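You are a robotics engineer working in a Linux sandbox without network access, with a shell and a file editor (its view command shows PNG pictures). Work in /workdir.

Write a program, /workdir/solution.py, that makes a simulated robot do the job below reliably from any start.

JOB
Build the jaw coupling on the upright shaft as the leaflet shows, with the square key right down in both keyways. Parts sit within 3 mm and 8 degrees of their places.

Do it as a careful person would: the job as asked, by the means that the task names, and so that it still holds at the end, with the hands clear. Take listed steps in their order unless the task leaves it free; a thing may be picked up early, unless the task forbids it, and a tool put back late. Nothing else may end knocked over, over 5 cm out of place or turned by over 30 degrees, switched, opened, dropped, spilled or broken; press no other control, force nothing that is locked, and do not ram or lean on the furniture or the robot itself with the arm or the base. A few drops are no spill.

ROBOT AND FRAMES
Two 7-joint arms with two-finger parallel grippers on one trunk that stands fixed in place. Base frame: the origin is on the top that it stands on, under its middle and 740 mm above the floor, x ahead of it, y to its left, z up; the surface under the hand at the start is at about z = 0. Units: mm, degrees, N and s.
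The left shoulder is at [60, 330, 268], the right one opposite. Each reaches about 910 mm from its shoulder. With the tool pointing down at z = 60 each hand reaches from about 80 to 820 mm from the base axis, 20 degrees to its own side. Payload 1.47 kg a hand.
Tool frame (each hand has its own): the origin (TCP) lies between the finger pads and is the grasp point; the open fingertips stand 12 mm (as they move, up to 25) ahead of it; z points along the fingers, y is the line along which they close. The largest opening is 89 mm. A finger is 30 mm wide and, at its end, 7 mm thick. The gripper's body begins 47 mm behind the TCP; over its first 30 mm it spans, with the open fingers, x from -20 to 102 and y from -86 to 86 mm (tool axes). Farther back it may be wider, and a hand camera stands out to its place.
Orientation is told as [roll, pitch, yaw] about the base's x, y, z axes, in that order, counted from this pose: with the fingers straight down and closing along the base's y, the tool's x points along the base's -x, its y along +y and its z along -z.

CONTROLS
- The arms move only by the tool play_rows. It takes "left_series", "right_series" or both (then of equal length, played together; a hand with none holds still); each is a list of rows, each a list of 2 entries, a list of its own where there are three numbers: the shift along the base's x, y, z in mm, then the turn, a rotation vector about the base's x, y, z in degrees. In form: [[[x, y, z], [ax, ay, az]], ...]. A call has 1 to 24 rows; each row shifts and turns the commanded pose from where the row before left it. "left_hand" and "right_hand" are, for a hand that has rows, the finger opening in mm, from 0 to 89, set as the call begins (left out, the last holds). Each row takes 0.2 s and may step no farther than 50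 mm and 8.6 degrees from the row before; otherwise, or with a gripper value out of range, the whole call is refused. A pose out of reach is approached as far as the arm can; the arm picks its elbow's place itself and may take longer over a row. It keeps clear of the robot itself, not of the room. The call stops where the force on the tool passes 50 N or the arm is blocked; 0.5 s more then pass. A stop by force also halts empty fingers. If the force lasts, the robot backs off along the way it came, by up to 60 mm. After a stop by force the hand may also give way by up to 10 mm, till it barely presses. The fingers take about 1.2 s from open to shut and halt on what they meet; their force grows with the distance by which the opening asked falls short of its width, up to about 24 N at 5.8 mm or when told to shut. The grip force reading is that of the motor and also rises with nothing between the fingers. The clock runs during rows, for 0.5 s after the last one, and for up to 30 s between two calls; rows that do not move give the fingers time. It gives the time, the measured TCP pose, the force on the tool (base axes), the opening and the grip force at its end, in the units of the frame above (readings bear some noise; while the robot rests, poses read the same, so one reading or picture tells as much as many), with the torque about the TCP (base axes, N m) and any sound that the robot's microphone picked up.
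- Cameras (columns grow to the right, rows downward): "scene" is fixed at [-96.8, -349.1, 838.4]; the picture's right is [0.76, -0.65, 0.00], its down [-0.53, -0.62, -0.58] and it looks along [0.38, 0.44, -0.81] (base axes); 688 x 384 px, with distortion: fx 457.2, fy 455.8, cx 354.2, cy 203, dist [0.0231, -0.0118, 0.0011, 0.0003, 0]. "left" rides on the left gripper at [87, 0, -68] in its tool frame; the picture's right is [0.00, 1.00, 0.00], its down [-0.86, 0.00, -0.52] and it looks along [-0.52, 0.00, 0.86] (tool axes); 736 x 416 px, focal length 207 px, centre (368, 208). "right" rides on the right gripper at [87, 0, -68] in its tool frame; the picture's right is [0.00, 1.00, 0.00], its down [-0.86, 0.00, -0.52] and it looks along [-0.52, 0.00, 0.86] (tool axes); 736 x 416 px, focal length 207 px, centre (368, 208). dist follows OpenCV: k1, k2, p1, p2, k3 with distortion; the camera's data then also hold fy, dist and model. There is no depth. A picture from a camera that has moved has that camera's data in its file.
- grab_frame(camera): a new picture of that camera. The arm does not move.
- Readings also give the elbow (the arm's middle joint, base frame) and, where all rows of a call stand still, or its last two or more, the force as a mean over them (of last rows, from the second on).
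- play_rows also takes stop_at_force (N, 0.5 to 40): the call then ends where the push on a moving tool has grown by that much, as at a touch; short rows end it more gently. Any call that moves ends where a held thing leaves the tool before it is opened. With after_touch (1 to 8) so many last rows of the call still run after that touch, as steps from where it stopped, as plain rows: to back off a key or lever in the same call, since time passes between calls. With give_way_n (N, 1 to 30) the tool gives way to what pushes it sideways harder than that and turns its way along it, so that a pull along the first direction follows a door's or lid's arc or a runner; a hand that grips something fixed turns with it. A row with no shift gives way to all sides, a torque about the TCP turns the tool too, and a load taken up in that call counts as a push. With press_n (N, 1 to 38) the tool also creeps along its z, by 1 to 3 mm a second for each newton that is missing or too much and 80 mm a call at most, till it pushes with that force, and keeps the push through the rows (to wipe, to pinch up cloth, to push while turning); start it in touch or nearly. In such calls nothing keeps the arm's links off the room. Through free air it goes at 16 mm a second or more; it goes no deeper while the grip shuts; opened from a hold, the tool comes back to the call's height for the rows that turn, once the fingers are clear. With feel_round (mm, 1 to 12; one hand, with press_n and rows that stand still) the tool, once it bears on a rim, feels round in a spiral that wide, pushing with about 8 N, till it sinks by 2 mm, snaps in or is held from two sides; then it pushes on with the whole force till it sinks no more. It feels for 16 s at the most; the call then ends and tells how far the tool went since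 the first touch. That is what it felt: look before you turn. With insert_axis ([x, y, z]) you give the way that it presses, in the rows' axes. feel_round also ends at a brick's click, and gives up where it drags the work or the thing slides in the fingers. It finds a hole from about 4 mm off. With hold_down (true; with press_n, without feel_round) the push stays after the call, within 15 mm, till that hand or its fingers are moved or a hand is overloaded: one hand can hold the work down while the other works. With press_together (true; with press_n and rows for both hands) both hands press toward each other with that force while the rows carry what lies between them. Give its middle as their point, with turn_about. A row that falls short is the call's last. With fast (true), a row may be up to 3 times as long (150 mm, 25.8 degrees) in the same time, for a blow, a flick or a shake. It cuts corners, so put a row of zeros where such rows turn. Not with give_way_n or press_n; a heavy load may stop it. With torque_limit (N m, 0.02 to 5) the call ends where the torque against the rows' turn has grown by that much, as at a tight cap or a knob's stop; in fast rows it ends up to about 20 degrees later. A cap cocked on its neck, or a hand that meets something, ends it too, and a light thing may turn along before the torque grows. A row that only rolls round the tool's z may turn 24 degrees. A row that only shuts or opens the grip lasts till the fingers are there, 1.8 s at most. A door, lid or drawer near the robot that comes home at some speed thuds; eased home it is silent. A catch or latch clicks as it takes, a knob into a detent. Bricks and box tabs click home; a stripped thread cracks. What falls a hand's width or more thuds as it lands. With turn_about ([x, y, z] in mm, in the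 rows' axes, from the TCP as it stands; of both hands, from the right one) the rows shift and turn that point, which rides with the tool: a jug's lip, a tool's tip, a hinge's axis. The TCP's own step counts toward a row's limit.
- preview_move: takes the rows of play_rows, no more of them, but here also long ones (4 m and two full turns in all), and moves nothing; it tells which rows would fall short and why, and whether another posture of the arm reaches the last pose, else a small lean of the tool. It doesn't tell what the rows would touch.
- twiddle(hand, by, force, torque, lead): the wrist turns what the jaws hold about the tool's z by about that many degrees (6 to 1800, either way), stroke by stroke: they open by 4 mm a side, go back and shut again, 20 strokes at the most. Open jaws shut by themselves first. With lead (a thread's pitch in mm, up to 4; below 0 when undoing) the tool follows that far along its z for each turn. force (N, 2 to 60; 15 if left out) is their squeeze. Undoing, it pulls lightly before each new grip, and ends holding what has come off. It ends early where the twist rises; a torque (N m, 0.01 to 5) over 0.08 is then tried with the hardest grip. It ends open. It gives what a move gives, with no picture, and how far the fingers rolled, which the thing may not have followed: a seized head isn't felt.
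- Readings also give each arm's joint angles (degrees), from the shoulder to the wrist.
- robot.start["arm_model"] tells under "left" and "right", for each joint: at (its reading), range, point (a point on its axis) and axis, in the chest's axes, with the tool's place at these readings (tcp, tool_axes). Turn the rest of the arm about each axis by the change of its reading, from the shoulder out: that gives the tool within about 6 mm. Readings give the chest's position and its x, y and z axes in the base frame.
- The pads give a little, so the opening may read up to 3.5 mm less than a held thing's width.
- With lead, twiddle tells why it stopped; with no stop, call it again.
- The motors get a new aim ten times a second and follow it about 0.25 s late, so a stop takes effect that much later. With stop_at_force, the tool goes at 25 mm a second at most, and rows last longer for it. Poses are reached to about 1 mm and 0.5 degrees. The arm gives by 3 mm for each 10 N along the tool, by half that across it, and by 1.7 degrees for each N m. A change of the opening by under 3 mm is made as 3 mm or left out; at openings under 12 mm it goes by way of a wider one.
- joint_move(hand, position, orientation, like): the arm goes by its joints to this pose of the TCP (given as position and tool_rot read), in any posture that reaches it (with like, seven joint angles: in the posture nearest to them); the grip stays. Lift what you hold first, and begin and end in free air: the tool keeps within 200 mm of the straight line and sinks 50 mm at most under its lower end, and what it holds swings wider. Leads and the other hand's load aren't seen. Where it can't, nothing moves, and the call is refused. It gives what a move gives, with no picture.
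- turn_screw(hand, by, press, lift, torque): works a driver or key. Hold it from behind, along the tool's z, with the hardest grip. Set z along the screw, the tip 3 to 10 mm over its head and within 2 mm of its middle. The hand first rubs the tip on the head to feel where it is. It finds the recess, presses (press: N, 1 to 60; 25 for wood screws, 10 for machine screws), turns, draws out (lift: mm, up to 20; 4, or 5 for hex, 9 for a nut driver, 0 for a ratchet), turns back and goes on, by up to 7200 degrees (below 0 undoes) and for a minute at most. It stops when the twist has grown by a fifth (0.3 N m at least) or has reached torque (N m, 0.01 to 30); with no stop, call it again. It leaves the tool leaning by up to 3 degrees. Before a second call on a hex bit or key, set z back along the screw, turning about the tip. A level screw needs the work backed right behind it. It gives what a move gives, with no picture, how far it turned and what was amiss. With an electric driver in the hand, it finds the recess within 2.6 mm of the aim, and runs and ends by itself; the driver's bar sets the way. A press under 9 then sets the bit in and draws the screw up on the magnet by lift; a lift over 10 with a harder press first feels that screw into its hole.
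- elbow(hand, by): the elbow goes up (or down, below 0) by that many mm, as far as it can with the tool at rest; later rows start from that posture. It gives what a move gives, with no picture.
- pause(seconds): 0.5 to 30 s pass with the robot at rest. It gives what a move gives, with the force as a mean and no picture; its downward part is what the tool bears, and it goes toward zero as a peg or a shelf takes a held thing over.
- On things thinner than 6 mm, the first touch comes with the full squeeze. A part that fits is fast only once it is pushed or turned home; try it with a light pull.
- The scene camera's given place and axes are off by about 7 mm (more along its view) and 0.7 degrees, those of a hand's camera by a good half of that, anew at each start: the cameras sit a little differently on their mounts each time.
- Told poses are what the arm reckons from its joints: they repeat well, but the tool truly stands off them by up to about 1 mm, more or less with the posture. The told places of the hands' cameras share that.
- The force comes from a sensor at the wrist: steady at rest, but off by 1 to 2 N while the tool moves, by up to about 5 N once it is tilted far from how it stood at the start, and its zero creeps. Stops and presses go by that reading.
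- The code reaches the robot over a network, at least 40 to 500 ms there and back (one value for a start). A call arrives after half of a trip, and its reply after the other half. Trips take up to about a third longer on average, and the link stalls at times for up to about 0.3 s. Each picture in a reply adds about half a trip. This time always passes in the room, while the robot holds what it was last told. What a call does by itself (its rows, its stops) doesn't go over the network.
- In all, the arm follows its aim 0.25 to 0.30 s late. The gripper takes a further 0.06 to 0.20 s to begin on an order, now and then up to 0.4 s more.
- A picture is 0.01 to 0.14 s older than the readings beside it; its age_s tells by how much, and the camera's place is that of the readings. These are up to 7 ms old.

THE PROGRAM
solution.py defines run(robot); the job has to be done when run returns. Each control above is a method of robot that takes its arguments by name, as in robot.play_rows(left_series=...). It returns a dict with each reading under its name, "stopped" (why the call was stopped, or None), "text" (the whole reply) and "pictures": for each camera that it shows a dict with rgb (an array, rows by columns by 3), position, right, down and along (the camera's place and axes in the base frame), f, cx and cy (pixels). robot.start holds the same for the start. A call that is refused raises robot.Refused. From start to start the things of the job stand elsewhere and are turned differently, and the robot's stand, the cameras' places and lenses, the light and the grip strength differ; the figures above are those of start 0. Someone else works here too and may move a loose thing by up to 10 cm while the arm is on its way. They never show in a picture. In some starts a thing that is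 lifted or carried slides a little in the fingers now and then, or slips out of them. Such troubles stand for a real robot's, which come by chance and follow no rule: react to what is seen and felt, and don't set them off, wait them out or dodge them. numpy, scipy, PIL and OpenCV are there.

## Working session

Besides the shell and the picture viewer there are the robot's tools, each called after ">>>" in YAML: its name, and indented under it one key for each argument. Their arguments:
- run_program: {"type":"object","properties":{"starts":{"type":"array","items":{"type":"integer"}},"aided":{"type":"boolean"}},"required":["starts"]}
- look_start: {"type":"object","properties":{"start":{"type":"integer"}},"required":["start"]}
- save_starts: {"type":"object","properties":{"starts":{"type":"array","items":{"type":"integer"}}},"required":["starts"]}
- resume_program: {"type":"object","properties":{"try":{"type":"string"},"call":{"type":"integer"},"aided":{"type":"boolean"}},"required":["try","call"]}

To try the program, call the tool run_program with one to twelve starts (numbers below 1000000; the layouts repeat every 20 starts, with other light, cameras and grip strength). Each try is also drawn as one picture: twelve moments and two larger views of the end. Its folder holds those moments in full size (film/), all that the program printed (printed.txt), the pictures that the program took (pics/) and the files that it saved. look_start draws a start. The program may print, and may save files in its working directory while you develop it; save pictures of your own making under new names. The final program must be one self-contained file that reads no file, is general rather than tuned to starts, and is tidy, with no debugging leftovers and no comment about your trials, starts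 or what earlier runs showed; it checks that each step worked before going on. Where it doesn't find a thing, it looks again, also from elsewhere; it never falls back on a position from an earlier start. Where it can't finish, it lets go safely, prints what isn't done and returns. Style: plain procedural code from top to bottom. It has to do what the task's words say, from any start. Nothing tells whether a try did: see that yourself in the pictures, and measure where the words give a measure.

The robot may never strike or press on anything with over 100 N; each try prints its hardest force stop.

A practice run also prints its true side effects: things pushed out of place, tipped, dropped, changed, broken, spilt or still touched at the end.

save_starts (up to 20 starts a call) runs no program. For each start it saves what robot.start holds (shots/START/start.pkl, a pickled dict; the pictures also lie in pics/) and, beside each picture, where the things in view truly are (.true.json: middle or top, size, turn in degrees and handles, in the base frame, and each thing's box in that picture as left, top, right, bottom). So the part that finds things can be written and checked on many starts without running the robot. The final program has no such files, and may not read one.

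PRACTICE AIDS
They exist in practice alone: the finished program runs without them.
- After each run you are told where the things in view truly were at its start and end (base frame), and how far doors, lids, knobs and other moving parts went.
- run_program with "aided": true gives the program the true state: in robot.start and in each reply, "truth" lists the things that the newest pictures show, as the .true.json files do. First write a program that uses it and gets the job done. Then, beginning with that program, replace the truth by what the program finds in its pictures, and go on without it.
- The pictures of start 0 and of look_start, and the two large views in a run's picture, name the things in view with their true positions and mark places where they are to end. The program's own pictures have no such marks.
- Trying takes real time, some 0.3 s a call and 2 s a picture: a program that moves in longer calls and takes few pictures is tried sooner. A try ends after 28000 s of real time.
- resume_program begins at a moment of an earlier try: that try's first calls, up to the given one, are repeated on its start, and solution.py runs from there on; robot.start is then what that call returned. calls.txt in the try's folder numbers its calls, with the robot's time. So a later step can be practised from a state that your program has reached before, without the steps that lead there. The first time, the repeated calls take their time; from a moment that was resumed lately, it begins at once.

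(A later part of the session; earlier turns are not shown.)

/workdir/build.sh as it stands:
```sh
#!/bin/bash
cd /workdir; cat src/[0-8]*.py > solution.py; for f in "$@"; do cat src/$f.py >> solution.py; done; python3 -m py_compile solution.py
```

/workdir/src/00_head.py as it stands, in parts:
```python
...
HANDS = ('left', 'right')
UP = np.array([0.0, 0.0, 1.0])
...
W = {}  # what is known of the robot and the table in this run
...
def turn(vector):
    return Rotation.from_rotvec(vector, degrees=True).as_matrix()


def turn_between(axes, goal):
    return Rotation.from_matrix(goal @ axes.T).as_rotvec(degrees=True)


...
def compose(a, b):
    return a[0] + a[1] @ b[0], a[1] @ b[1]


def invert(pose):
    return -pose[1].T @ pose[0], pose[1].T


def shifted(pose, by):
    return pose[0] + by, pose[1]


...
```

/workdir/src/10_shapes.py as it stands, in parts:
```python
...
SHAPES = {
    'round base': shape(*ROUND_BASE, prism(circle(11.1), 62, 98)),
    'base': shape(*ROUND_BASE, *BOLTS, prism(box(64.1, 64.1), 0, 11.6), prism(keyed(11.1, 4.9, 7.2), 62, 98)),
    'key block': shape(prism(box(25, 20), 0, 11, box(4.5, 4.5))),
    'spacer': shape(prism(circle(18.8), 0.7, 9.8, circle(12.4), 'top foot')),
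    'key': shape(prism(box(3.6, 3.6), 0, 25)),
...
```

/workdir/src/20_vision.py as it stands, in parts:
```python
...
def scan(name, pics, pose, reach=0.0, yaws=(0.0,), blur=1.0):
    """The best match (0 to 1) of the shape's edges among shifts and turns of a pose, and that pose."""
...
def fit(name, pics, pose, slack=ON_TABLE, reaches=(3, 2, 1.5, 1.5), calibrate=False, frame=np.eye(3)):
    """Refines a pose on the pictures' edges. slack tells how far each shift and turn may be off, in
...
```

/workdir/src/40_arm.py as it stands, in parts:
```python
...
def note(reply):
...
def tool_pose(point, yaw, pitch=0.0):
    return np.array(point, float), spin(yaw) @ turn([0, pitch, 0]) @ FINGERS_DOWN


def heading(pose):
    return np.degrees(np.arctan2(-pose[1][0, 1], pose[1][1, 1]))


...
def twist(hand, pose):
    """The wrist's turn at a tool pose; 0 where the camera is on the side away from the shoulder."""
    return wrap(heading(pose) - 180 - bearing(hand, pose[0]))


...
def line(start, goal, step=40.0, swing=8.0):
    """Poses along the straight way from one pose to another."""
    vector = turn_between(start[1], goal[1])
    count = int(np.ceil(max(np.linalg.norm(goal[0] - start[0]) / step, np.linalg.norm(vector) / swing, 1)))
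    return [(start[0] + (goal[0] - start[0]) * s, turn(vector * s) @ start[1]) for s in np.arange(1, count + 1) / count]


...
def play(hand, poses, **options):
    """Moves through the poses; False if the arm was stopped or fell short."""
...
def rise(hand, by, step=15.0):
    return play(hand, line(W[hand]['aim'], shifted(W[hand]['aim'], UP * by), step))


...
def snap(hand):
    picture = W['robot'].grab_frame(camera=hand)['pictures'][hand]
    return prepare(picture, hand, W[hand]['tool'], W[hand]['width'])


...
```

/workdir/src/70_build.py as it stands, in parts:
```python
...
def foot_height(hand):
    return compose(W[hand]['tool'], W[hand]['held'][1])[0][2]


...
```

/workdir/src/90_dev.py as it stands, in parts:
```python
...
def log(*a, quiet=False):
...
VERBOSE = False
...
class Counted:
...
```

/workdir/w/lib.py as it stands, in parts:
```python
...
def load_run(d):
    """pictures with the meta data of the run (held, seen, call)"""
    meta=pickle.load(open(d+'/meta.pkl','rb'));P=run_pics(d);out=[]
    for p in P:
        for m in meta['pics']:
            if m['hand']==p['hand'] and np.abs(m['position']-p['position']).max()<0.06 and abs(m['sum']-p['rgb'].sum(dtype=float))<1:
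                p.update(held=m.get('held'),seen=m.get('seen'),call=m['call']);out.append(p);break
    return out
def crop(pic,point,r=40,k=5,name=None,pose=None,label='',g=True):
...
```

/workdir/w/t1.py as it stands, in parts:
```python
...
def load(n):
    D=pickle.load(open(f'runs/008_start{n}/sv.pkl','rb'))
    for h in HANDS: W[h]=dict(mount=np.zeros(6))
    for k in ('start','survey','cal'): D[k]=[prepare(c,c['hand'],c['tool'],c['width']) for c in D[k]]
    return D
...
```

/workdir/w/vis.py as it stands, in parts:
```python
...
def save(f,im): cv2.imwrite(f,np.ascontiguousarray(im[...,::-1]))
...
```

View /workdir/runs/015_start87/film.png

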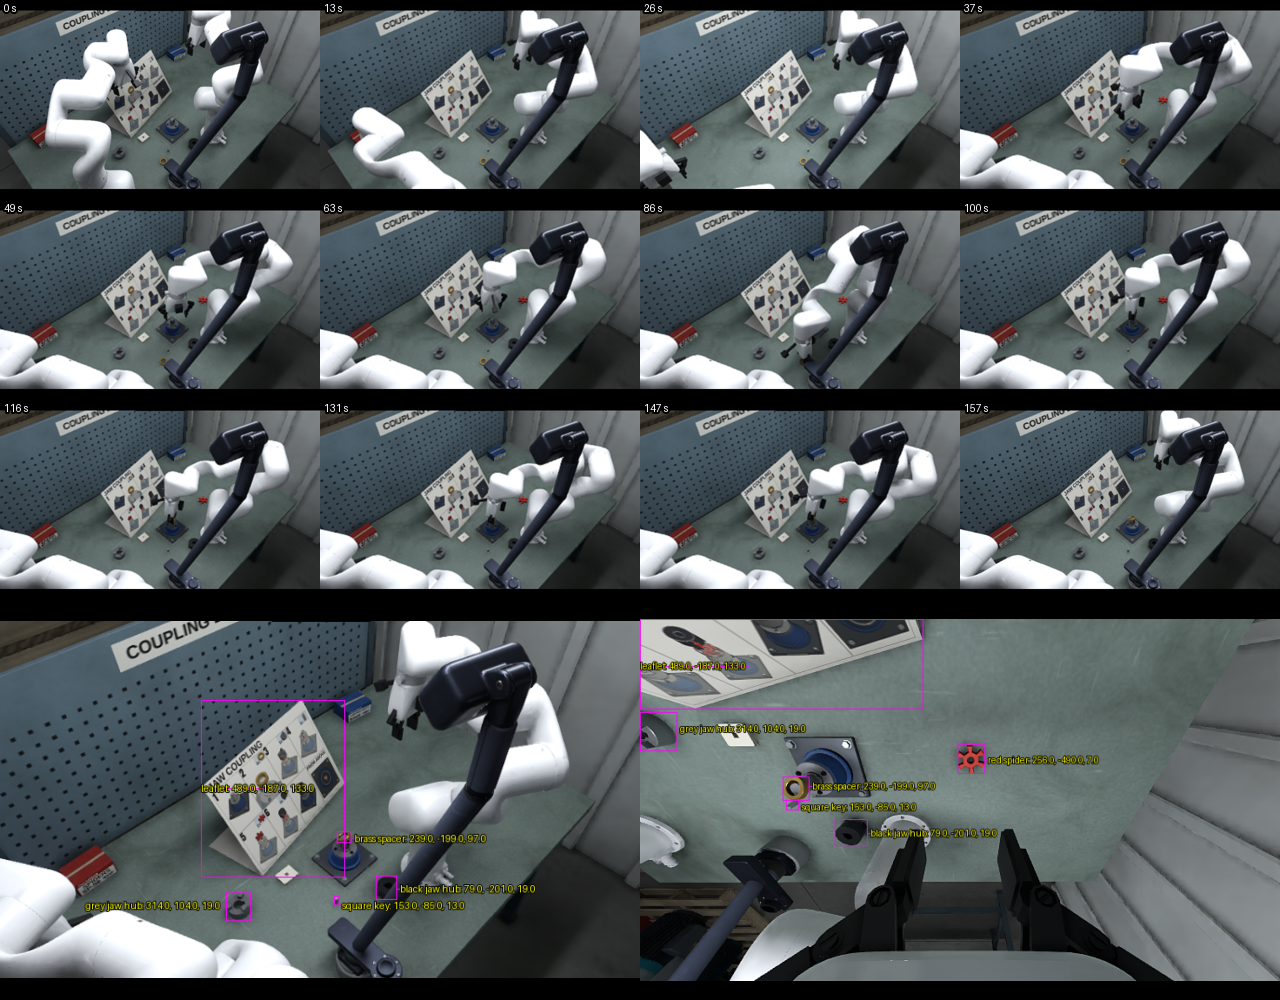

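```bash
cd /workdir && for d in runs/01[235]_start*; do echo "== $d"; awk '/took . spacer/{f=1} f{print; n++} /seated|rub/{if(f) exit}' $d/log.txt | cut -c1-100; done 2>/dev/null | head -150
```

```text
== runs/012_start80
65 took l spacer {} 37.6 (-0.4,0.7,26) 0.59
70 grip 0.60 (-0.2,-0.2,0.5) (0,-0.4,0)
71 over (0.4,0,-0.1)
73 down 61.7 (-0.4,0.1,0.4)
82 shaft spacer 0.49 (0.2,-0.1,1.3) -0.27 1.6
90 find grey hub 0.54 (284,237) -41.4
95 again 0.44 (0,0,0)
98 again 0.53 (-1.2,0,0)
101 took l grey hub {} 58.0 (-0.3,0.9,29) 0.50
107 grip 0.53 (0.9,-1.6,3.9) (-0.1,0.4,-2.6)
108 over (-0.3,-0.1,0)
110 down 71.7 (-1.1,0.6,2.0)
120 shaft grey hub 0.58 (-0.8,0,-1.5) 2.4 0.71
124 again 0.47 (0,1.2,0)
127 again 0.49 (-1.2,1.2,0)
130 took l grey hub {} 58.0 (0.3,1.1,28) 0.51
135 grip 0.44 (0.1,-0.3,-0.1) (0.3,-0.3,0.1)
136 over (-0.1,0.5,-0.4)
138 down 72.5 (-0.6,0.2,-2.3)
147 shaft grey hub 0.59 (-0.5,0.4,-1.7) 0.65 0.27
155 find key 0.23 (456,162) 58.5
161 find key 0.24 (456,163) 52.4
168 find lying key 0.26 (340,160) -0.45
195 find key 0.22 (456,162) 57.5
202 find key 0.40 (456,162) 64.6
206 again 0.35 (0,0,0)
209 again 0.18 (0,0,0)
212 took l key {} 8.0 (1.0,1.8,42) 0.00
218 grip 0.27 (-0.1,-1.3,-0.1) (0.1,-0.5,0)
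219 over (0,0.3,-0.4)
220 down 96.6 (-0.5,0.6,0.7)
221 rub 0.60 85.3 (1.4,1.3,4.7) None
== runs/012_start82
63 took r spacer {} 37.5 (0.1,0.2,25) 0.59
68 grip 0.57 (-0.2,-0.2,-0.1) (0,0,0)
69 over (-0.1,-0.3,0.3)
71 down 62.0 (-0.4,0.1,0.8)
80 shaft spacer 0.50 (0,0.3,0.2) 0.88 1.6
87 find grey hub 0.49 (344,227) -22.7
92 again 0.52 (0,0,0)
95 again 0.44 (0,0,0)
98 took r grey hub {} 58.0 (-0.2,0.3,29) 0.46
105 grip 0.53 (-0.4,-0.2,4.1) (-0.2,0.1,1.7)
106 over (0.1,0,0)
108 down 72.1 (-0.3,0.1,-2.0)
118 shaft grey hub 0.58 (0.4,-0.2,-1.5) 1.1 1.2
126 find key 0.48 (252,-13) 35.4
130 again 0.27 (0,0,0)
133 again 0.32 (0,0,0)
136 took r key {} 8.1 (-0.3,0.3,42) 0.28
142 grip 0.35 (0.3,0,0.8) (0,1.0,0)
143 over (-0.3,0.1,-0.7)
144 down 95.9 (0,-0.3,0.9)
145 rub 0.60 95.5 (0.2,-2.4,6.2) None
== runs/012_start84
62 took r spacer {} 38.0 (-0.6,-0.1,25) 0.54
68 grip 0.54 (-0.4,0,0.7) (0,-0.4,0)
69 over (0,-0.4,-0.6)
71 down 61.6 (-2.2,-1.9,4.0)
80 shaft spacer 0.49 (0.1,-0.1,0.6) 0.04 2.4
87 find grey hub 0.55 (211,143) -94.2
92 again 0.45 (0,0,0)
95 again 0.48 (0,0,0)
98 took r grey hub {} 58.0 (-0.2,0.1,29) 0.51
104 grip 0.47 (-0.1,-0.2,0) (0.3,-0.3,0.2)
105 over (0.3,-0.3,-0.6)
107 down 72.3 (0.2,0.3,-2.5)
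117 shaft grey hub 0.58 (-0.4,-0.4,-1.7) -1.5 0.94
124 find key 0.49 (491,219) 89.6
128 again 0.48 (0,0,0)
131 again 0.22 (0,0,0)
134 took r key {} 8.0 (1.0,-0.3,42) 0.22
139 grip 0.20 (-0.2,0,-0.4) (0,-0.6,0)
140 over (0.1,0,-0.1)
141 down 96.3 (0.5,1.3,0.8)
142 rub 0.60 95.5 (-1.5,-0.7,6.8) None
== runs/012_start88
61 took l spacer {} 38.0 (-0.5,0.9,25) 0.52
66 grip 0.55 (-0.2,-0.1,0.3) (0,0.5,0)
67 over (0.2,-0.3,-0.1)
69 down 61.9 (-0.3,0.2,-0.1)
78 shaft spacer 0.45 (0.2,-0.5,2.5) 0.87 1.6
82 again 0.39 (0,0,0)
85 again 0.32 (0,0,0)
88 took l spacer {} 37.6 (-1.1,0.6,27) 0.22
93 grip 0.59 (-0.7,0.3,1.1) (0,0.5,0)
94 over (-0.2,0,-0.3)
96 down 62.3 (-0.8,0.5,-0.1)
106 shaft spacer 0.46 (0.3,-0.2,2.2) 0.61 2.2
111 again 0.39 (0,0,0)
114 again 0.32 (0,0,0)
117 took l spacer {} 37.6 (1.4,0.8,24) 0.24
123 grip 0.60 (-1.6,-0.2,2.6) (0,0.9,0)
124 over (0,-0.2,0)
126 down 62.9 (-0.1,0.5,0.2)
136 shaft spacer 0.46 (0.4,-0.1,2.5) 0.74 2.7
141 again 0.37 (0,-1.2,0)
144 again 0.27 (0,0,0)
147 took l spacer {'pitch': -15, 'edge': 8} 37.6 (7.2,1.3,29) 0.19
152 grip 0.46 (1.0,-0.4,-0.6) (-0.6,-0.7,0.6)
154 set spacer (0.2,-0.5,0.9)
164 find spacer 0.75 (132,-17) 2.8
169 again 0.67 (0,0,0)
172 again 0.54 (-1.2,1.2,0)
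175 took l spacer {} 37.6 (-0.4,1.1,25) 0.52
181 grip 0.57 (-0.2,-0.7,0.6) (0.1,0.5,0)
182 over (0.2,0.4,0.2)
184 down 61.5 (-0.6,1.4,3.8)
194 shaft spacer 0.44 (0.2,-0.1,2.0) 0.72 2.2
200 find grey hub 0.54 (315,126) -60.1
205 again 0.51 (0,0,0)
208 again 0.52 (0,-1.2,0)
211 took l grey hub {} 58.0 (0.1,-0.5,29) 0.56
216 grip 0.52 (0.3,1.1,-0.2) (0.1,-0.1,0)
217 over (-0.3,0.5,-0.4)
219 down 72.1 (0.8,0,-3.2)
228 shaft grey hub 0.61 (-0.4,0.4,-0.4) 0.57 0.97
236 find key 0.39 (499,160) 84.6
242 again 0.52 (0,0,0)
245 again 0.50 (0,-1.2,0)
248 took l key {'pitch': -25, 'edge': 8} 8.0 (16,-0.7,43) 0.49
254 grip 0.30 (-0.1,1.4,0.6) (-0.1,-0.4,0.2)
256 set key (0.4,0.1,-0.7)
266 find key 0.44 (132,-17) 5.1
270 again 0.31 (0,0,0)
273 again 0.43 (0,1.2,0)
276 took l key {} 8.0 (0.2,1.2,42) 0.10
282 grip 0.43 (1.5,0.2,15) (0.1,-0.1,0)
283 over (0.3,-0.5,0.3)
284 down 90.7 (0.7,0.2,-0.9)
290 press 10.0 6.3 (0.1,0.9,0.9)
291 press 28.0 -3.2 (1.9,-5.8,11)
299 keyway (254,76) (220,82)
299 shaft grey hub 0.55 (0,0.6,-0.1) -9.3 0.30
306 find spider 0.78 (368,-161) 14.2
310 again 0.67 (0,0,0)
313 again 0.57 (0,0,0)
316 took l spider {} 55.6 (-0.5,0.5,26) 0.59
321 grip 0.58 (-0.1,0.1,0.3) (0.1,-0.1,0)
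322 over (0.2,0.2,-0.1)
323 down 107.9 (0.1,0.5,-0.2)
328 press 10.0 8.7 (0,-0.1,0.4)
329 press 28.0 8.6 (0.3,-0.3,-0.2)
337 shaft spider 0.73 (0.1,0.2,6.9) -9.6 4.5
== runs/013_start81
63 took r spacer {'pitch': -15, 'edge': 8} 38.0 (8.4,-0.5,27)
68 grip 0.64 (1.1,0.5,-1.0) (0,0.7,-0.1)
70 set spacer (-0.2,0.1,0.5)
80 find spacer 0.80 (171,20) -5.8
```

```bash
cd /workdir && cat w/lib.py; ls runs/015_start87 runs/015_start87/pics | head -60
```

```text
import sys,glob,pickle,time,json,os; sys.path.insert(0,'/workdir/w')
import vis
from vis import grid as mosaic, save, gam
for f in sorted(glob.glob('/workdir/src/[0-8]*.py')): exec(open(f).read())
np.set_printoptions(precision=2,suppress=True,linewidth=200,legacy='1.25')
for h in HANDS: W[h]=dict(mount=np.zeros(6),shoulder=np.array([60,330 if h=='left' else -330,268.]))
CAM=np.array([[0,1,0],[-0.8572,0,-0.515],[-0.515,0,0.8572]])
def run_pics(d):
    out=[]
    meta=pickle.load(open(d+'/meta.pkl','rb')) if os.path.exists(d+'/meta.pkl') else None
    for f in sorted(glob.glob(d+'/pics/*.png')):
        if 'scene' in f: continue
        c=vis.load(f);h=f.split('_')[-1][:-4]
        A=np.array([c['right'],c['down'],c['along']]).T@CAM
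        p=prepare(c,h,(c['position']-A@[87,0,-68],A),89);p['file']=os.path.basename(f)
        if meta:
            for m in meta['pics']:
                if np.abs(m['position']-p['position']).max()<0.06 and m['hand']==h and abs(m['sum']-p['rgb'].sum(dtype=float))<1: p.update(tool=m['tool'],width=m['width'],tag=m.get('tag'))
        out.append(p)
    if meta:
        for h in HANDS: W[h]['mount']=meta['mount'][h]
        W['base']=meta['base']
    return out
def overlay(pic,name,pose,r=70,k=4,dots=True):
    pts,uv,_=visible_edges(pic,name,pose)
    u,v=np.round(project(pic,pose[0]+pose[1]@SHAPES[name]['points'].mean(0))).astype(int)
    im=gam(cv2.warpAffine(pic['rgb'].astype(np.uint8),np.array([[k,0,k*(r-u)],[0,k,k*(r-v)]],float),(2*r*k,2*r*k),flags=cv2.INTER_CUBIC))
    if dots:
      for a,b in (uv-[u-r,v-r])*k: cv2.circle(im,(int(a*16),int(b*16)),12,(255,255,0),-1,cv2.LINE_AA,4)
    return im

def load_run(d):
    """pictures with the meta data of the run (held, seen, call)"""
    meta=pickle.load(open(d+'/meta.pkl','rb'));P=run_pics(d);out=[]
    for p in P:
        for m in meta['pics']:
            if m['hand']==p['hand'] and np.abs(m['position']-p['position']).max()<0.06 and abs(m['sum']-p['rgb'].sum(dtype=float))<1:
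                p.update(held=m.get('held'),seen=m.get('seen'),call=m['call']);out.append(p);break
    return out
def crop(pic,point,r=40,k=5,name=None,pose=None,label='',g=True):
    u,v=np.round(project(pic,np.array(point,float))).astype(int)
    im=cv2.warpAffine(pic['rgb'].astype(np.uint8),np.array([[k,0,k*(r-u)],[0,k,k*(r-v)]],float),(2*r*k,2*r*k),flags=cv2.INTER_CUBIC)
    im=(255*(im/255.)**0.55).astype(np.uint8) if g else im
    if name:
        for a,b in (visible_edges(pic,name,pose)[1]-[u-r,v-r])*k: cv2.circle(im,(int(a*16),int(b*16)),12,(255,255,0),-1,cv2.LINE_AA,4)
    cv2.putText(im,f"{pic.get('call')} {label}",(5,20),0,.6,(255,255,0),2)
    return im
runs/015_start87:
W.pkl
calls.txt
film
film.png
log.txt
meta.pkl
pics
printed.txt
solution.py

runs/015_start87/pics:
000_left.json
000_left.png
000_right.json
000_right.png
000_scene.json
000_scene.png
008_left.json
008_left.png
012_left.json
012_left.png
015_left.json
015_left.png
022_right.json
022_right.png
025_right.json
025_right.png
029_right.json
029_right.png
034_right.json
034_right.png
038_right.json
038_right.png
042_right.json
042_right.png
046_right.json
046_right.png
050_right.json
050_right.png
055_right.json
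055_right.png
061_right.json
061_right.png
064_right.json
064_right.png
069_right.json
069_right.png
072_right.json
072_right.png
076_right.json
076_right.png
083_right.json
083_right.png
098_right.json
098_right.png
```

```bash
cd /workdir && for d in runs/01[35]_start*; do echo "$d: $(awk '/took . spacer/{f=1} f&&/grip|down/{printf "%s | ", $0} /down/{if(f) exit}' $d/log.txt | cut -c1-160)"; done; cat > w/s5.py <<'E'
exec(open('w/lib.py').read())
d='runs/'+sys.argv[1];P=load_run(d);a,b=int(sys.argv[2]),int(sys.argv[3])
ims=[]
for p in P:
    if a<=p['call']<=b:
        pt=p['tool'][0]+p['tool'][1]@[0,0,22]
        nm=p['held'][0] if p['held'] and p['seen'] is not None else None
        ims.append(crop(p,pt,60,4,label=p['tag'][0]))
save('w/a.png',mosaic(ims[:12],3))
E
python3 w/s5.py 015_start87 58 95
```

```text
runs/013_start81: 68 grip 0.64 (1.1,0.5,-1.0) (0,0.7,-0.1) | 96 grip 0.60 (-0.5,-0.1,0) (-0.2,-0.1,0) | 99 down 62.1 (-0.6,-0.2,0.9) | 
runs/013_start83: 110 grip 0.62 (0.1,0.5,0.3) (-0.2,-0.1,-0.2) | 112 down 86.6 (0.2,-0.5,-0.1) | 
runs/013_start85: 68 grip 0.58 (-0.3,-0.3,0.1) (0.1,0.1,0.4) | 70 down 91.0 (0.2,-0.4,0.5) | 
runs/013_start86: 70 grip 0.56 (-0.4,-0.2,0.4) (0,0,0.4) | 72 down 88.6 (-0.1,-0.2,-0.2) | 
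runs/013_start87: 69 grip 0.56 (-0.5,-0.3,1.0) (0,-1.1,-0.1) | 71 down 94.0 (0,-0.3,0) | 
runs/013_start89: 66 grip 0.55 (0.4,-0.3,0) (0.1,0.1,0.2) | 69 down 62.1 (-0.2,0.2,0.7) | 
runs/013_start90: 110 grip 0.60 (-0.1,0.1,-0.3) (0.1,0,0) | 113 down 62.3 (-0.4,0.2,0.7) | 
runs/013_start91: 69 grip 0.55 (-0.4,-0.3,0.3) (-0.1,0,0) | 72 down 61.6 (-0.2,0,0.5) | 
runs/015_start83: 162 grip 0.60 (-0.1,-0.2,-0.1) (0,-0.2,0) | 164 down 90.0 (-0.1,0.5,0.1) | 
runs/015_start87: 68 grip 0.55 (-0.6,0.1,0.9) (0,-1.2,0.1) | 70 down 91.2 (0.2,0.2,-0.4) | 
runs/015_start96: 66 grip 0.61 (-0.3,0,0.4) (-0.1,0.1,-0.1) | 69 down 61.6 (0,0.3,0.2) | 
runs/015_start97: 65 grip 0.57 (-1.5,0.3,1.3) (0,-1.5,0.5) | 67 down 92.6 (-0.1,-0.1,-0.1) | 
```

View /workdir/w/a.png

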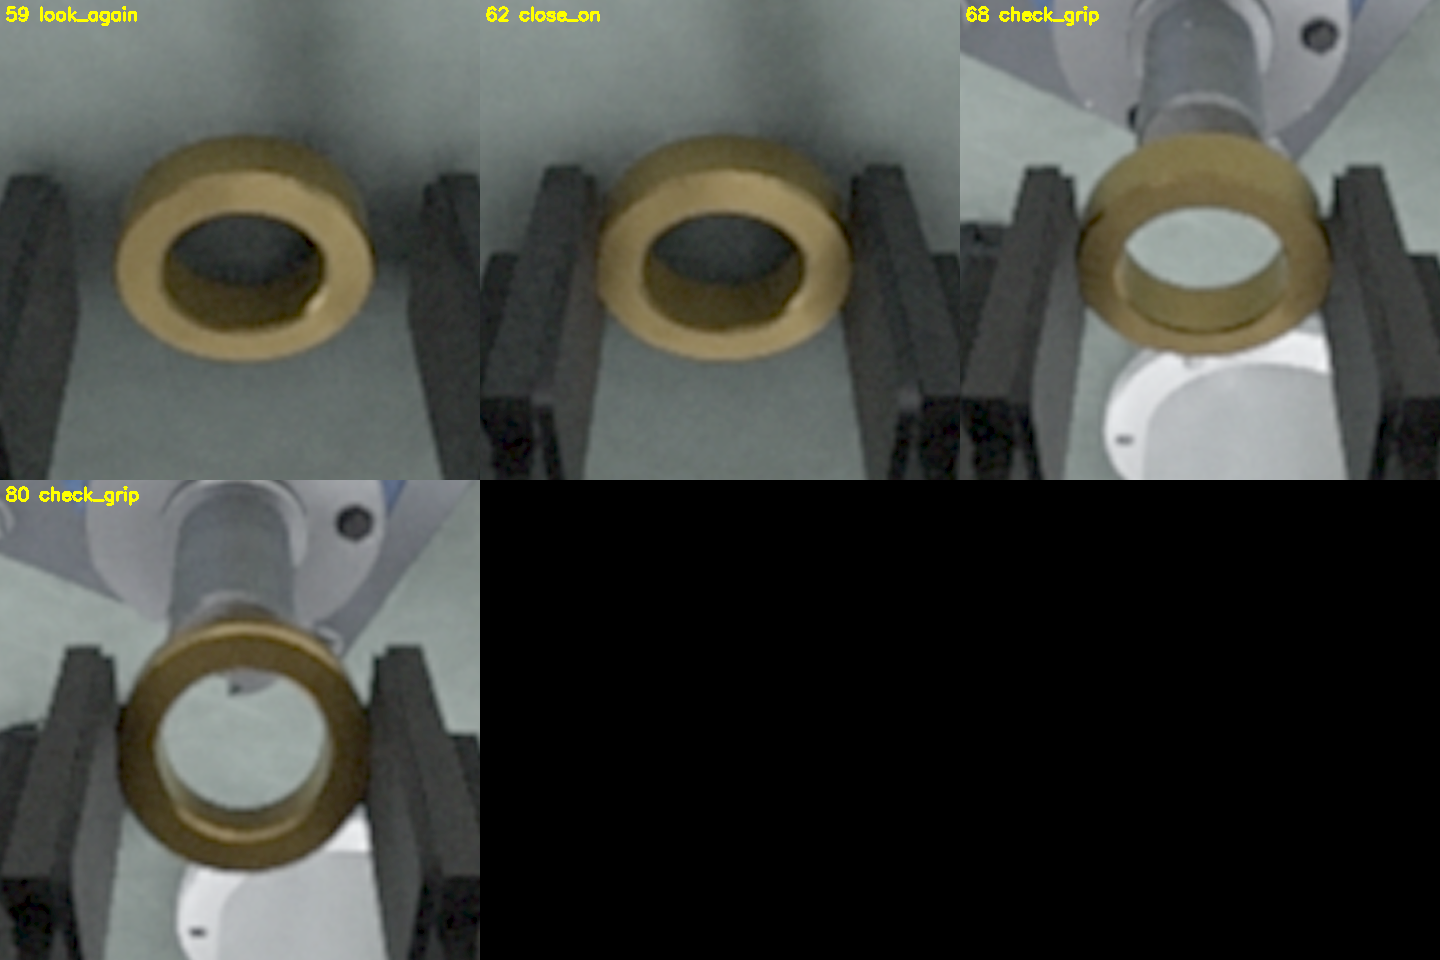

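```bash
cd /workdir && cat > w/g3.py <<'E'
exec(open('w/lib.py').read())
def tilt(name,pose,axis,a):
    piv=SHAPES[name]['points'].mean(0); axes=turn(axis*a)@pose[1]
    return pose[0]+(pose[1]-axes)@piv,axes
for d in sorted(glob.glob('runs/01[35]_start*')):
    P=load_run(d)
    for p in P:
        if p['tag'][0]=='check_grip' and p['held'] and 'key' not in p['held'][0]:
            name=p['held'][0];tool=p['tool'];before=compose(tool,p['seen'])
            yaws=[0] if name=='spacer' else np.arange(-12,13,4.)
            rough=max((scan(name,[p],shifted(tilt(name,before,tool[1][:,1],a),-UP*dz),2.4,yaws) for a in (range(-30,31,5) if name=='spacer' else (-8,0,8)) for dz in np.arange(-3,12,1.5)),key=lambda t:t[0])[1]
            out=[]
            for st in (before,rough):
                pose=fit(name,[p],st,(5,1,8,1,20,8),(3,2,1.5,1.5,1.5,1.5),frame=tool[1])
                seen=compose(invert(tool),pose);piv=SHAPES[name]['points'].mean(0)
                out.append((scan(name,[p],pose)[0],seen[0]+seen[1]@piv-p['seen'][0]-p['seen'][1]@piv,turn_between(p['seen'][1],seen[1])))
            s,a,b=max(out,key=lambda t:t[0])
            print(d[5:],p['call'],name,f'{s:.2f} ({out[0][0]:.2f})',a.round(1),b.round(1))
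E
time python3 w/g3.py
```

```text
013_start81 68 spacer 0.63 (0.63) [ 2.   0.5 -2.1] [-0.   1.6 -0.2]
013_start81 96 spacer 0.60 (0.60) [-0.5 -0.2 -0. ] [-0.3 -0.2  0.3]
013_start81 132 grey hub 0.40 (0.40) [ 0.6 -0.2 -1. ] [-0.1 -1.2  2.1]
013_start81 161 grey hub 0.46 (0.46) [-0.5 -0.  -0.2] [-0.   0.1  0. ]
013_start81 238 spider 0.47 (0.47) [-0.4 -0.4  0.3] [-0.3 -0.4  0. ]
013_start81 279 black hub 0.61 (0.61) [ 1.  -0.  -0.7] [-0.1  0.2 -0.1]
013_start83 110 spacer 0.62 (0.62) [0.1 0.4 0.3] [-0.3 -0.1 -0.3]
013_start83 176 grey hub 0.44 (0.03) [1.2 0.5 6.1] [ 0.1  0.1 -0.9]
013_start83 204 grey hub 0.54 (0.53) [-0.7  0.4  0.1] [-0.1  0.1  0.1]
013_start85 68 spacer 0.58 (0.58) [-0.4 -0.3  0.2] [0.2 0.  0.7]
013_start85 108 grey hub 0.48 (0.48) [-0.4 -0.7  0.3] [0.1 0.  0.1]
013_start85 213 spider 0.44 (0.44) [-0.6 -0.7  0.7] [ 0.1 -0.1 -0. ]
013_start85 254 black hub 0.56 (0.56) [ 0.2  0.2 -0.2] [0.2 0.2 0.2]
013_start86 70 spacer 0.55 (0.55) [-0.5 -0.2  0.5] [ 0.  -0.1  1. ]
013_start86 97 spacer 0.50 (0.50) [ 0.  -0.4  0.2] [-0.1 -0.2  1. ]
013_start86 125 spacer 0.57 (0.57) [ 0.2 -0.3  0.3] [0.1 0.1 0.8]
013_start86 158 grey hub 0.44 (0.44) [ 0.5 -0.8  0.3] [0.1 0.1 0. ]
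013_start86 188 grey hub 0.45 (0.45) [0.2 0.4 0.4] [ 0.1 -0.1  0.4]
013_start86 218 grey hub 0.38 (0.38) [-0.3 -0.7  0.1] [ 0.6 -0.   1.1]
013_start86 291 spider 0.61 (0.61) [-0.4 -0.4  0.3] [-0.1 -0.2  0.2]
013_start86 333 black hub 0.55 (0.55) [ 0.4 -0.2  0.3] [-0.1  0.2  1. ]
013_start87 69 spacer 0.56 (0.56) [-0.7 -0.3  1.3] [ 0.2 -1.3 -0.1]
013_start87 110 grey hub 0.43 (0.43) [ 0.1 -0.1 -0.2] [ 0.3 -0.1  0.5]
013_start87 187 spider 0.62 (0.03) [-0.3  0.6  5.9] [ 0.1  0.4 -0.4]
013_start89 66 spacer 0.55 (0.55) [ 0.4 -0.3 -0.1] [0.3 0.2 0.6]
013_start89 101 grey hub 0.51 (0.51) [-0.1 -0.2  0.6] [-0.   0.   0.3]
013_start89 175 spider 0.56 (0.56) [-0.7 -0.2  0.7] [ 0.1 -0.4  0.1]
013_start89 224 black hub 0.55 (0.55) [ 0.6  0.  -0.3] [0.4 0.1 0.8]
013_start89 260 black hub 0.59 (0.59) [ 0.7  0.5 -0.1] [ 0.2  0.6 -0.1]
013_start90 110 spacer 0.60 (0.60) [-0.   0.1 -0.3] [ 0.2  0.1 -0.4]
013_start90 145 grey hub 0.47 (0.47) [ 0.1 -0.9 -0.5] [-0.3  0.1 -0.4]
013_start90 219 spider 0.60 (0.60) [-0.2 -0.3  0.7] [ 0.1 -0.   0.1]
013_start90 259 black hub 0.60 (0.60) [ 0.2 -1.3 -0.1] [-0.1  0.5 -1. ]
013_start91 69 spacer 0.55 (0.55) [-0.4 -0.3  0.3] [-0.1 -0.  -0. ]
013_start91 128 grey hub 0.46 (0.46) [-0.3  0.9 -0.1] [-0.  -0.1 -0. ]
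013_start91 204 grey hub 0.53 (0.53) [-0.1  0.4 -0.2] [-0.1 -0.3 -0. ]
013_start91 282 spider 0.61 (0.61) [ 0.2 -0.5  2.6] [0.2 0.  0. ]
015_start83 162 spacer 0.60 (0.60) [-0.1 -0.2 -0. ] [ 0.  -0.2  0.1]
015_start83 314 grey hub 0.42 (0.42) [ 0.3 -0.4  0.2] [-0.1 -0.5  0. ]
015_start83 389 spider 0.59 (0.59) [-0.6  0.1  0. ] [-0.  -0.4  0.1]
015_start83 536 black hub 0.61 (0.61) [ 0.3 -0.2  0.1] [-0.1  0.2 -0.2]
015_start87 68 spacer 0.55 (0.55) [-0.8  0.1  1.1] [-0.  -1.6  0.8]
015_start87 80 spacer 0.74 (0.56) [-1.1 -0.1 -1.3] [  0.2 -26.2   0.7]
015_start96 66 spacer 0.61 (0.61) [-0.3  0.   0.4] [-0.1  0.1 -1.2]
015_start96 128 grey hub 0.43 (0.43) [ 0.1 -0.2  0.3] [ 0.1  0.1 -0.2]
015_start96 201 spider 0.59 (0.59) [ 0.3 -0.1 -0.2] [-0.   0.2  0.1]
015_start96 270 black hub 0.56 (0.56) [ 0.2 -0.2  0. ] [0.  0.  0.3]
015_start97 65 spacer 0.58 (0.57) [-1.9  0.4  1.9] [ 0.  -2.1  1.7]
015_start97 144 spacer 0.57 (0.57) [-0.4  0.3  0.6] [-0.3 -0.  -0.3]
015_start97 181 grey hub 0.43 (0.00) [-0.7  0.2  9. ] [-0.3 -0.6 -1. ]
015_start97 209 grey hub 0.51 (0.51) [-0.2 -0.1  0.1] [ 0.1 -0.1  0.3]
015_start97 309 spider 0.60 (0.60) [-0.3 -0.6  0.6] [-0.3 -0.2  0.3]
015_start97 349 black hub 0.59 (0.59) [-0.1  0.2 -0.5] [0.6 0.3 0.2]
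real	0m29.061s
user	0m25.883s
sys	0m2.451s
```

```bash
cd /workdir && grep -n "over" runs/012_start80/solution.py | grep -v "^.*#" | head -20; awk '/^def insert/,/^def press_down/' runs/012_start80/solution.py;  awk '/^def check_grip/,/^def holding/' runs/012_start80/solution.py; grep -h " over " runs/012*/log.txt | head -50
```

```text
117:    covers = []
122:        covers.append(cv2.dilate(inside, np.ones((5, 5), np.uint8)))
125:        and cover[round(row[1] * 4 + 320), round(row[0] * 4 + 320)] for beside, cover in zip(solids, covers))])
331:    """The colours of a level plane, as a mean over the pictures; 1 for 'not bare' where none shows it."""
511:    """The least height of some points of the tool frame over what stands on the table, with some room on top
530:    """Poses up, across and down to a goal: over all things, round the shoulder, without winding the wrist."""
583:    """Brings the elbow back over the line from shoulder to hand, so that the arm's posture repeats."""
694:    """A tool pose at height z that stands back from a point; with back = 87 the camera is right over it."""
766:            poses = [view_pose(hand, point, wrist_turn, back, top + over, pitch) for over in (50, 90, 130)
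800:    """The pose of a part anywhere between its seat and the rim over it, or None if it is not there."""
830:    lies edge mm from their middle comes over the part's middle, or shift mm beside it."""
863:        over = shifted(grasp, UP * HOVER)
864:        onward = route(hand, over, shifted(release, UP * HOVER), hand_points(opening(name)))
865:        if can_go(hand, over, [grasp, over] + thinned(onward, 9) + [release]):
876:    def grasp(over=0.0):
877:        return shifted(grasp_pose(name, pose, way['yaw'], **way['style']), UP * over)
1002:        feel_to(hand, [shifted(bringing(hand, goal), UP * over) for over in (20, 8)], 3.0)
1034:    """How low the part's foot can go while it is held: key and spider until the fingertips are over the jaws."""
1057:    """Brings the held part over the shaft, feels it in and lets go. False if it did not go in."""
1068:        log('over', W[hand]['tool'][0] - W[hand]['aim'][0], quiet=apart(W[hand]['tool'][0], W[hand]['aim'][0]) < 0.5)
def insert(hand, part, goal):
    """Brings the held part over the shaft, feels it in and lets go. False if it did not go in."""
    def at(height):
        return bringing(hand, (np.r_[goal[0][:2], height], goal[1]))

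    if not go(hand, at(RIM[part] + 20)):
        return False
    square_up(hand)
    for _ in range(3):
        if not check_grip(hand):
            return False
        feel_to(hand, [at(RIM[part] + 15), at(RIM[part] + 5)], 2.5)
        log('over', W[hand]['tool'][0] - W[hand]['aim'][0], quiet=apart(W[hand]['tool'][0], W[hand]['aim'][0]) < 0.5)
        feel_to(hand, [at(deepest(part) - 3)], 1.0, 7.0)
        log('down', foot_height(hand), W['last'][hand + '_contact_force'])
        if holding(hand) and foot_height(hand) > deepest(part) + 1.5:
            rub_in(hand, part)
            feel_to(hand, [shifted(W[hand]['aim'], UP * (deepest(part) - 3 - foot_height(hand)))], 1.0, 10.0)
            log('down', foot_height(hand), W['last'][hand + '_contact_force'])
        if not holding(hand):
            return False
        if foot_height(hand) < max(deepest(part) + 1.5, RIM[part] - 8):
            let_go(hand)
            rise(hand, HOVER, 8.0)
            return True
        rise(hand, RIM[part] + 20 - foot_height(hand), 4.0)
    return False


def press_down(part):
def check_grip(hand):
    """Looks at the held part and follows it if it has slid. False if it is lost or cannot be made out."""
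    arm = W[hand]
    if not holding(hand):
        return False
    name, grip = arm['held']
    pic = snap(hand)
    before = compose(pic['tool'], arm['seen'])
    rough = max((scan(name, [pic], shifted(before, -UP * drop), 1.2) for drop in np.arange(-3, 15, 1.2)),
                key=lambda t: t[0])[1]
    tries = [in_hand(name, pic, start) for start in (before, rough)]
    scores = [scan(name, [pic], compose(pic['tool'], seen))[0] for seen in tries]
    seen = tries[int(scores[1] > scores[0] + 0.02)]
    log('grip', max(scores), seen[0] - arm['seen'][0], turn_between(arm['seen'][1], seen[1]))
    arm.update(held=(name, (grip[0] + seen[0] - arm['seen'][0], seen[1] @ arm['seen'][1].T @ grip[1])), seen=seen)
    return max(scores) > 0.6 * LEAST_MATCH[name]


def holding(hand):
71 over (0.4,0,-0.1)
108 over (-0.3,-0.1,0)
136 over (-0.1,0.5,-0.4)
219 over (0,0.3,-0.4)
259 over (0,-0.2,-0.3)
298 over (-0.4,0.4,0)
69 over (-0.1,-0.3,0.3)
106 over (0.1,0,0)
143 over (-0.3,0.1,-0.7)
186 over (-0.3,0.4,-0.1)
228 over (0.4,0.1,-0.3)
69 over (0,-0.4,-0.6)
105 over (0.3,-0.3,-0.6)
140 over (0.1,0,-0.1)
183 over (0.1,0.2,-0.1)
222 over (0,0,-0.9)
67 over (0.2,-0.3,-0.1)
94 over (-0.2,0,-0.3)
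124 over (0,-0.2,0)
182 over (0.2,0.4,0.2)
217 over (-0.3,0.5,-0.4)
283 over (0.3,-0.5,0.3)
322 over (0.2,0.2,-0.1)
```

```bash
cd /workdir && cat src/x2.py src/x3.py; sed -n 60,72p runs/015_start96/calls.txt; head -12 runs/015_start96/log.txt; cat > w/g4.py <<'E'
exec(open('w/lib.py').read())
for d in sorted(glob.glob('runs/01[35]_start*')):
    P=load_run(d);out=[]
    for p in P:
        if p['tag'][0]=='check_grip' and p['held']:
            b=fit('base',[p],W['base'],(3,3,0.01,0.01,0.01,0.01),(2,1.5,1.5))
            out.append(f"{p['call']} {p['held'][0][:5]} tw{twist(p['hand'],p['tool']):.0f} s{scan('base',[p],b)[0]:.2f} {(b[0]-W['base'][0])[:2].round(1)}")
    print(d[5:],W['base'][0][:2].round(1),' | '.join(out))
E
python3 w/g4.py
```

```text
SEAT={'spacer':(62,97),'grey hub':(72,97),'key':(72,97),'spider':(97,110),'black hub':(97,110)}
def put(name):
    h=W['main'];b=W['base'];z,entry=SEAT[name]
    set_fingers(h,89)
    nm,pose,pic=locate(name)
    goals=[compose(b,upright(12 if name=='key' else 0,0,z,y)) for y in range(0,360,max(15,SYMMETRY[name]))]
    way=choose(h,nm,pose,goals)
    if not way: raise GiveUp('no way')
    if not take(way,nm,pose,pic): raise GiveUp('not taken')
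    goal=way['goal']
    def at(zz): 
        p=compose(shifted(goal,UP*(zz-z)),invert(W[h]['held'][1])); return tool_pose(p[0],heading(p))
    go(h,at(entry+20));square_up(h)
    if not check_grip(h): raise GiveUp('lost')
    play(h,line(W[h]['aim'],at(entry+6),3))
    pic=snap(h);tool=W[h]['tool'];grip=W[h]['held'][1]
    bb=fit('base',[pic],b)
    log('hover base',(bb[0]-b[0])@tool[1],'tool-aim',tool[0]-W[h]['aim'][0],turn_between(W[h]['aim'][1],tool[1]))
    end={'key':92,'spider':104.5}.get(name,z-4)
    ok=feel_to(h,at(end),1.0,5)
    r=note(W['robot'].pause(seconds=0.5))
    log('down',ok,'foot z',compose(W[h]['tool'],grip)[0]-b[0],r[h+'_contact_force']);snap(h)
    let_go(h);rise(h,50,8);W['top']=max(W['top'],z+SIZE[name][1]);W['to do'].remove(name)
    set_fingers(h,89)
    pics=look_from(h,[view_pose(h,b[0],*v) for v in ((-60,60,W['top']+45),(60,60,W['top']+45))])
    f=fit(name,pics,scan(name,pics,goal,1.2,np.arange(-9,10,1.5))[1],(5,5,5,2,2,5))
    log('seated',scan(name,pics,f)[0],f[0]-b[0],wrap(yaw_of(f[1])-yaw_of(goal[1])),lean_of(f[1]))
def run(robot):
    wake(Counted(robot)); W['to do']=['spacer','grey hub','key','spider','black hub']
    try:
        get_bearings(robot)
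        log(W['main'],W['base'][0],W['left']['mount'],W['right']['mount'])
        for name in list(W['to do']): put(name)
    except GiveUp as e: print(e)
    finally: dump()
def run(robot):
    wake(Counted(robot))
    W['fixed']=np.zeros((380,620));W['loose']=W['fixed'];W['base']=upright(335,100)
    go('right', tool_pose([300,-170,110],180))
    go('left', tool_pose([300,30,200],90,70))
    out=[]
    for k,(yaw,width) in enumerate(((180,72),(270,72),(270,22),(90,52))):
        go('right', tool_pose([300,-170,110],yaw), width)
        snap('left')
        out.append((W['right']['tool'],W['right']['width']))
    pickle.dump(out,open('out.pkl','wb'))
    dump()
60 92.1 s grab_frame
61 93.5 s play_rows
62 94.8 s play_rows
63 97.8 s play_rows
64 98.8 s joint_move
65 100.0 s joint_move
66 100.1 s grab_frame
67 102.2 s play_rows
68 107.7 s play_rows
69 111.9 s play_rows
70 113.5 s play_rows
71 115.3 s play_rows
72 115.7 s preview_move
50 find spacer 0.75 (307,-162) 1.2
54 again 0.66 (0,0,0)
57 again 0.66 (-1.2,0,0)
60 took r spacer 0 38.1 (-0.5,0.4,26)
66 grip 0.61 (-0.3,0,0.4) (-0.1,0.1,-0.1)
69 down 61.6 (0,0.3,0.2)
79 shaft spacer 0.47 (0.3,0.6,1.5) 0.34
79 seated True (0.1,0.5) 0.35
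85 find grey hub 0.53 (493,238) -110.9
90 again 0.48 (0,0,0)
93 again 0.47 (0,0,0)
96 took r grey hub 15 58.0 (-11,0.4,30)
013_start81 [ 285.  -249.9] 68 space tw4 s0.00 [0. 0.] | 96 space tw-1 s0.59 [ 0.1 -0.1] | 132 grey  tw3 s0.00 [0. 0.] | 161 grey  tw11 s0.49 [ 0.  -0.1] | 238 spide tw-18 s0.43 [ 0.1 -0.1] | 279 black tw71 s0.38 [0.6 0.4]
013_start83 [285.4 -49.7] 110 space tw-17 s0.58 [ 0.2 -0.3] | 176 grey  tw-1 s0.46 [-2.   0.9] | 204 grey  tw54 s0.51 [0.2 0.1]
013_start85 [ 285.7 -249.6] 68 space tw6 s0.58 [0. 0.] | 108 grey  tw-64 s0.46 [-0. -0.] | 213 spide tw-19 s0.43 [-0.1 -0. ] | 254 black tw-5 s0.42 [ 0.2 -0.1]
013_start86 [ 334.8 -100.4] 70 space tw-3 s0.57 [ 0.  -0.1] | 97 space tw-5 s0.20 [-0.2 -0.5] | 125 space tw4 s0.58 [ 0.2 -0.1] | 158 grey  tw1 s0.00 [0. 0.] | 188 grey  tw1 s0.00 [0. 0.] | 218 grey  tw-40 s0.50 [-0.  -0.2] | 291 spide tw20 s0.41 [-0.  -0.1] | 333 black tw20 s0.36 [-0.3 -0.1]
013_start87 [ 235.4 -199.9] 69 space tw-12 s0.58 [0.2 0.3] | 110 grey  tw-22 s0.53 [0.1 0.1] | 187 spide tw25 s0.38 [ 0. -0.]
013_start89 [335.7  -1. ] 66 space tw5 s0.57 [ 0.1 -0.1] | 101 grey  tw-10 s0.47 [-0.1  0. ] | 175 spide tw-9 s0.41 [ 0.  -0.2] | 224 black tw1 s0.41 [-1.3  0.1] | 260 black tw5 s0.40 [ 0.2 -0.2]
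013_start90 [284.5  50.9] 110 space tw8 s0.57 [-0.2  0.4] | 145 grey  tw36 s0.50 [-0.   0.1] | 219 spide tw-8 s0.40 [0.1 0.1] | 259 black tw37 s0.40 [0.1 0.4]
013_start91 [334.6 100.6] 69 space tw-10 s0.58 [-0.1  0.1] | 128 grey  tw1 s0.51 [-0.6 -5.6] | 204 grey  tw-50 s0.49 [ 0.3 -0.1] | 282 spide tw-21 s0.41 [-0.1  0.1]
015_start83 [285.5 -49.9] 162 space tw2 s0.57 [-0.1 -0.1] | 314 grey  tw-51 s0.50 [-0.1  0.1] | 389 spide tw8 s0.41 [0.  0.1] | 536 black tw39 s0.38 [0.1 0.5]
015_start87 [ 235.4 -200. ] 68 space tw-7 s0.57 [ 0.1 -0.2] | 80 space tw-10 s0.56 [ 0.4 -0.1]
015_start96 [335.2   0.1] 66 space tw-13 s0.57 [-0.  0.] | 128 grey  tw-20 s0.50 [0.2 0. ] | 201 spide tw9 s0.41 [0.1 0. ] | 270 black tw-80 s0.35 [-0.1 -0.1]
015_start97 [334.8   0. ] 65 space tw-5 s0.54 [ 0.  -0.2] | 144 space tw-2 s0.53 [ 0.  -0.1] | 181 grey  tw-65 s0.46 [ 0.3 -0.1] | 209 grey  tw-5 s0.45 [-0.2 -0.1] | 309 spide tw10 s0.37 [-0.3  0.1] | 349 black tw-50 s0.38 [ 0.2 -0.2]
```

```bash
cd /workdir && cat > src/x4.py <<'E'
def resume_state(robot, folder, call):
    import pickle
    old = pickle.load(open('/workdir/runs/%s/W.pkl' % folder, 'rb')); meta = pickle.load(open('/workdir/runs/%s/meta.pkl' % folder, 'rb'))
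    W.clear(); W.update(old); W['robot'] = Counted(robot); W['calls'] = 0
    note(W['robot'].pause(seconds=0.5))
    m = [m for m in meta['pics'] if m['call'] <= call][-1]
    for h in HANDS: W[h]['aim'] = W[h]['tool']; W[h]['held'] = None
    h = m['hand']; W[h]['held'] = m['held']; W[h]['seen'] = m['seen']
    return h
def tilt_now(h):
    name='spacer';p=snap(h);tool=p['tool'];before=compose(tool,W[h]['seen'])
    def tilt(pose,a):
        piv=SHAPES[name]['points'].mean(0); axes=turn(tool[1][:,1]*a)@pose[1]
        return pose[0]+(pose[1]-axes)@piv,axes
    rough=max((scan(name,[p],tilt(before,a),2.4) for a in range(-30,31,3)),key=lambda t:t[0])[1]
    pose=fit(name,[p],rough,(5,1,8,1,20,8),(3,2,1.5,1.5,1.5),frame=tool[1]);seen=compose(invert(tool),pose)
    return turn_between(W[h]['seen'][1],seen[1])[1], seen[0]-W[h]['seen'][0]
def run(robot):
    global VERBOSE; VERBOSE = True
    h = resume_state(robot, '015_start96', 66); W['top'] = 62
    yaw = heading(W[h]['tool']); g = W[h]['held'][1]
    def at(z, off):
        p = tool_pose([0,0,0], yaw)
        return (np.r_[W['base'][0][:2], z] - p[1] @ g[0] + p[1] @ [off[0], off[1], 0], p[1])
    for off, opt in TRIALS:
        play(h, line(W[h]['aim'], at(102, off), 2.5))
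        err = (W[h]['tool'][0] - W[h]['aim'][0]) @ W[h]['tool'][1]
        try:
            ok = play(h, line(W[h]['aim'], at(80, off), 1.0), **opt)
        except W['robot'].Refused as e:
            print('refused', e); continue
        r = W['last']; e2 = (W[h]['tool'][0] - at(80, (0,0))[0]) @ W[h]['tool'][1]
        log(off, opt, 'err', err, 'foot', foot_height(h), 'xy', e2[:2], np.array(r[h + '_contact_force']) @ W[h]['tool'][1], str(r['stopped'])[:60])
        W[h]['aim'] = (np.r_[W[h]['tool'][0][:2], W[h]['aim'][0][2]], W[h]['aim'][1]) if 'give_way_n' in opt else W[h]['aim']
        rise(h, 117 - foot_height(h), 4)
        log('   tilt', *tilt_now(h))
S=dict(stop_at_force=7.)
TRIALS=[((0,0),S),((0,.5),S),((0,-.5),S),((0,1),S),((0,-1),S),((.5,0),S),((-.5,0),S),((1,0),S),((-1,0),S),((0,1.5),S),((0,-1.5),S)]
E
./build.sh 90_dev x4
```

```text
(no output)
```

>>> resume_program:
  try: "015_start96"
  call: 66

```text
start 96: the program ran to its end; ended at 209 s after 45 calls; force stops 0; side effects: jc spacer is still touched; picture: runs/016_start96/film.png
truly, at the start (base frame, mm): brass spacer middle [307.0, -162.0, 5.0], turned -118.0 degrees; grey jaw hub middle [493.0, 238.0, 19.0], turned -21.0 degrees; square key middle [306.0, 176.0, 13.0], turned -54.0 degrees; red spider middle [176.0, 15.0, 7.0], turned -10.0 degrees; black jaw hub middle [216.0, -286.0, 19.0], turned 49.0 degrees; key block middle [289.0, 145.0, 6.0], turned -69.0 degrees; leaflet middle [629.0, -36.0, 133.0], turned -83.0 degrees
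truly, at the end (base frame, mm): brass spacer middle [334.0, 0.0, 123.0], turned -112.0 degrees; grey jaw hub middle [493.0, 238.0, 19.0], turned -21.0 degrees; square key middle [306.0, 176.0, 13.0], turned -54.0 degrees; red spider middle [176.0, 15.0, 7.0], turned -10.0 degrees; black jaw hub middle [216.0, -286.0, 19.0], turned 49.0 degrees; key block middle [289.0, 145.0, 6.0], turned -69.0 degrees; leaflet middle [629.0, -36.0, 133.0], turned -83.0 degrees
3 (0,0) {'stop_at_force': 7.0} err (-0.2,0.3,0.2) foot 79.6 xy (-0.5,0.3) (0,-0.2,0.6) None
5    tilt 0.00 (0,0,0.3)
7 (0,0.5) {'stop_at_force': 7.0} err (-0.8,0.7,0.2) foot 80.3 xy (-0.5,0.5) (1.3,-2.4,-0.4) None
9    tilt -0.10 (-0.1,0,0.3)
11 (0,-0.5) {'stop_at_force': 7.0} err (-0.6,0.6,0.1) foot 79.6 xy (-0.7,0) (0.5,0,0.9) None
13    tilt 0.01 (-0.4,0,0.3)
15 (0,1.0) {'stop_at_force': 7.0} err (-1.7,0.6,0.2) foot 80.2 xy (-0.6,0.3) (1.5,-2.4,-0.7) None
17    tilt -0.11 (-0.1,0.2,0)
19 (0,-1.0) {'stop_at_force': 7.0} err (-1.1,0.7,0.3) foot 80.4 xy (-0.7,-0.1) (2.2,1.8,-0.2) None
21    tilt -0.08 (-0.1,0.1,0.1)
23 (0.5,0) {'stop_at_force': 7.0} err (-0.9,0.5,0.1) foot 80.6 xy (-0.4,0.5) (-0.1,-0.3,0.4) None
25    tilt -0.03 (-0.2,0.2,0.6)
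27 (-0.5,0) {'stop_at_force': 7.0} err (-1.1,1.1,0.2) foot 80.5 xy (-0.3,0.4) (1.5,-2.6,-0.7) None
29    tilt 0.08 (-0.3,-0.2,0.1)
31 (1.0,0) {'stop_at_force': 7.0} err (-1.2,0.8,0.3) foot 79.9 xy (0,0.3) (-2.7,-1.6,-0.9) None
33    tilt -1.3 (-0.2,0,0.3)
35 (-1.0,0) {'stop_at_force': 7.0} err (-1.2,0.9,0.8) foot 80.5 xy (-0.5,0.3) (2.8,-1.5,-0.3) None
37    tilt -0.08 (-0.2,-0.1,0.4)
39 (0,1.5) {'stop_at_force': 7.0} err (-0.5,1.5,1.3) foot 97.0 xy (0.3,2.5) (-0.7,0.3,-0.5) stopped in row 9 (right hand): the force on the tool changed
41    tilt 0.13 (-0.1,0.1,0)
43 (0,-1.5) {'stop_at_force': 7.0} err (-1.1,1.1,-0.5) foot 80.2 xy (-0.3,-0.1) (0.3,0,0.6) None
45    tilt 0.16 (-0.1,0.1,0.6)
```

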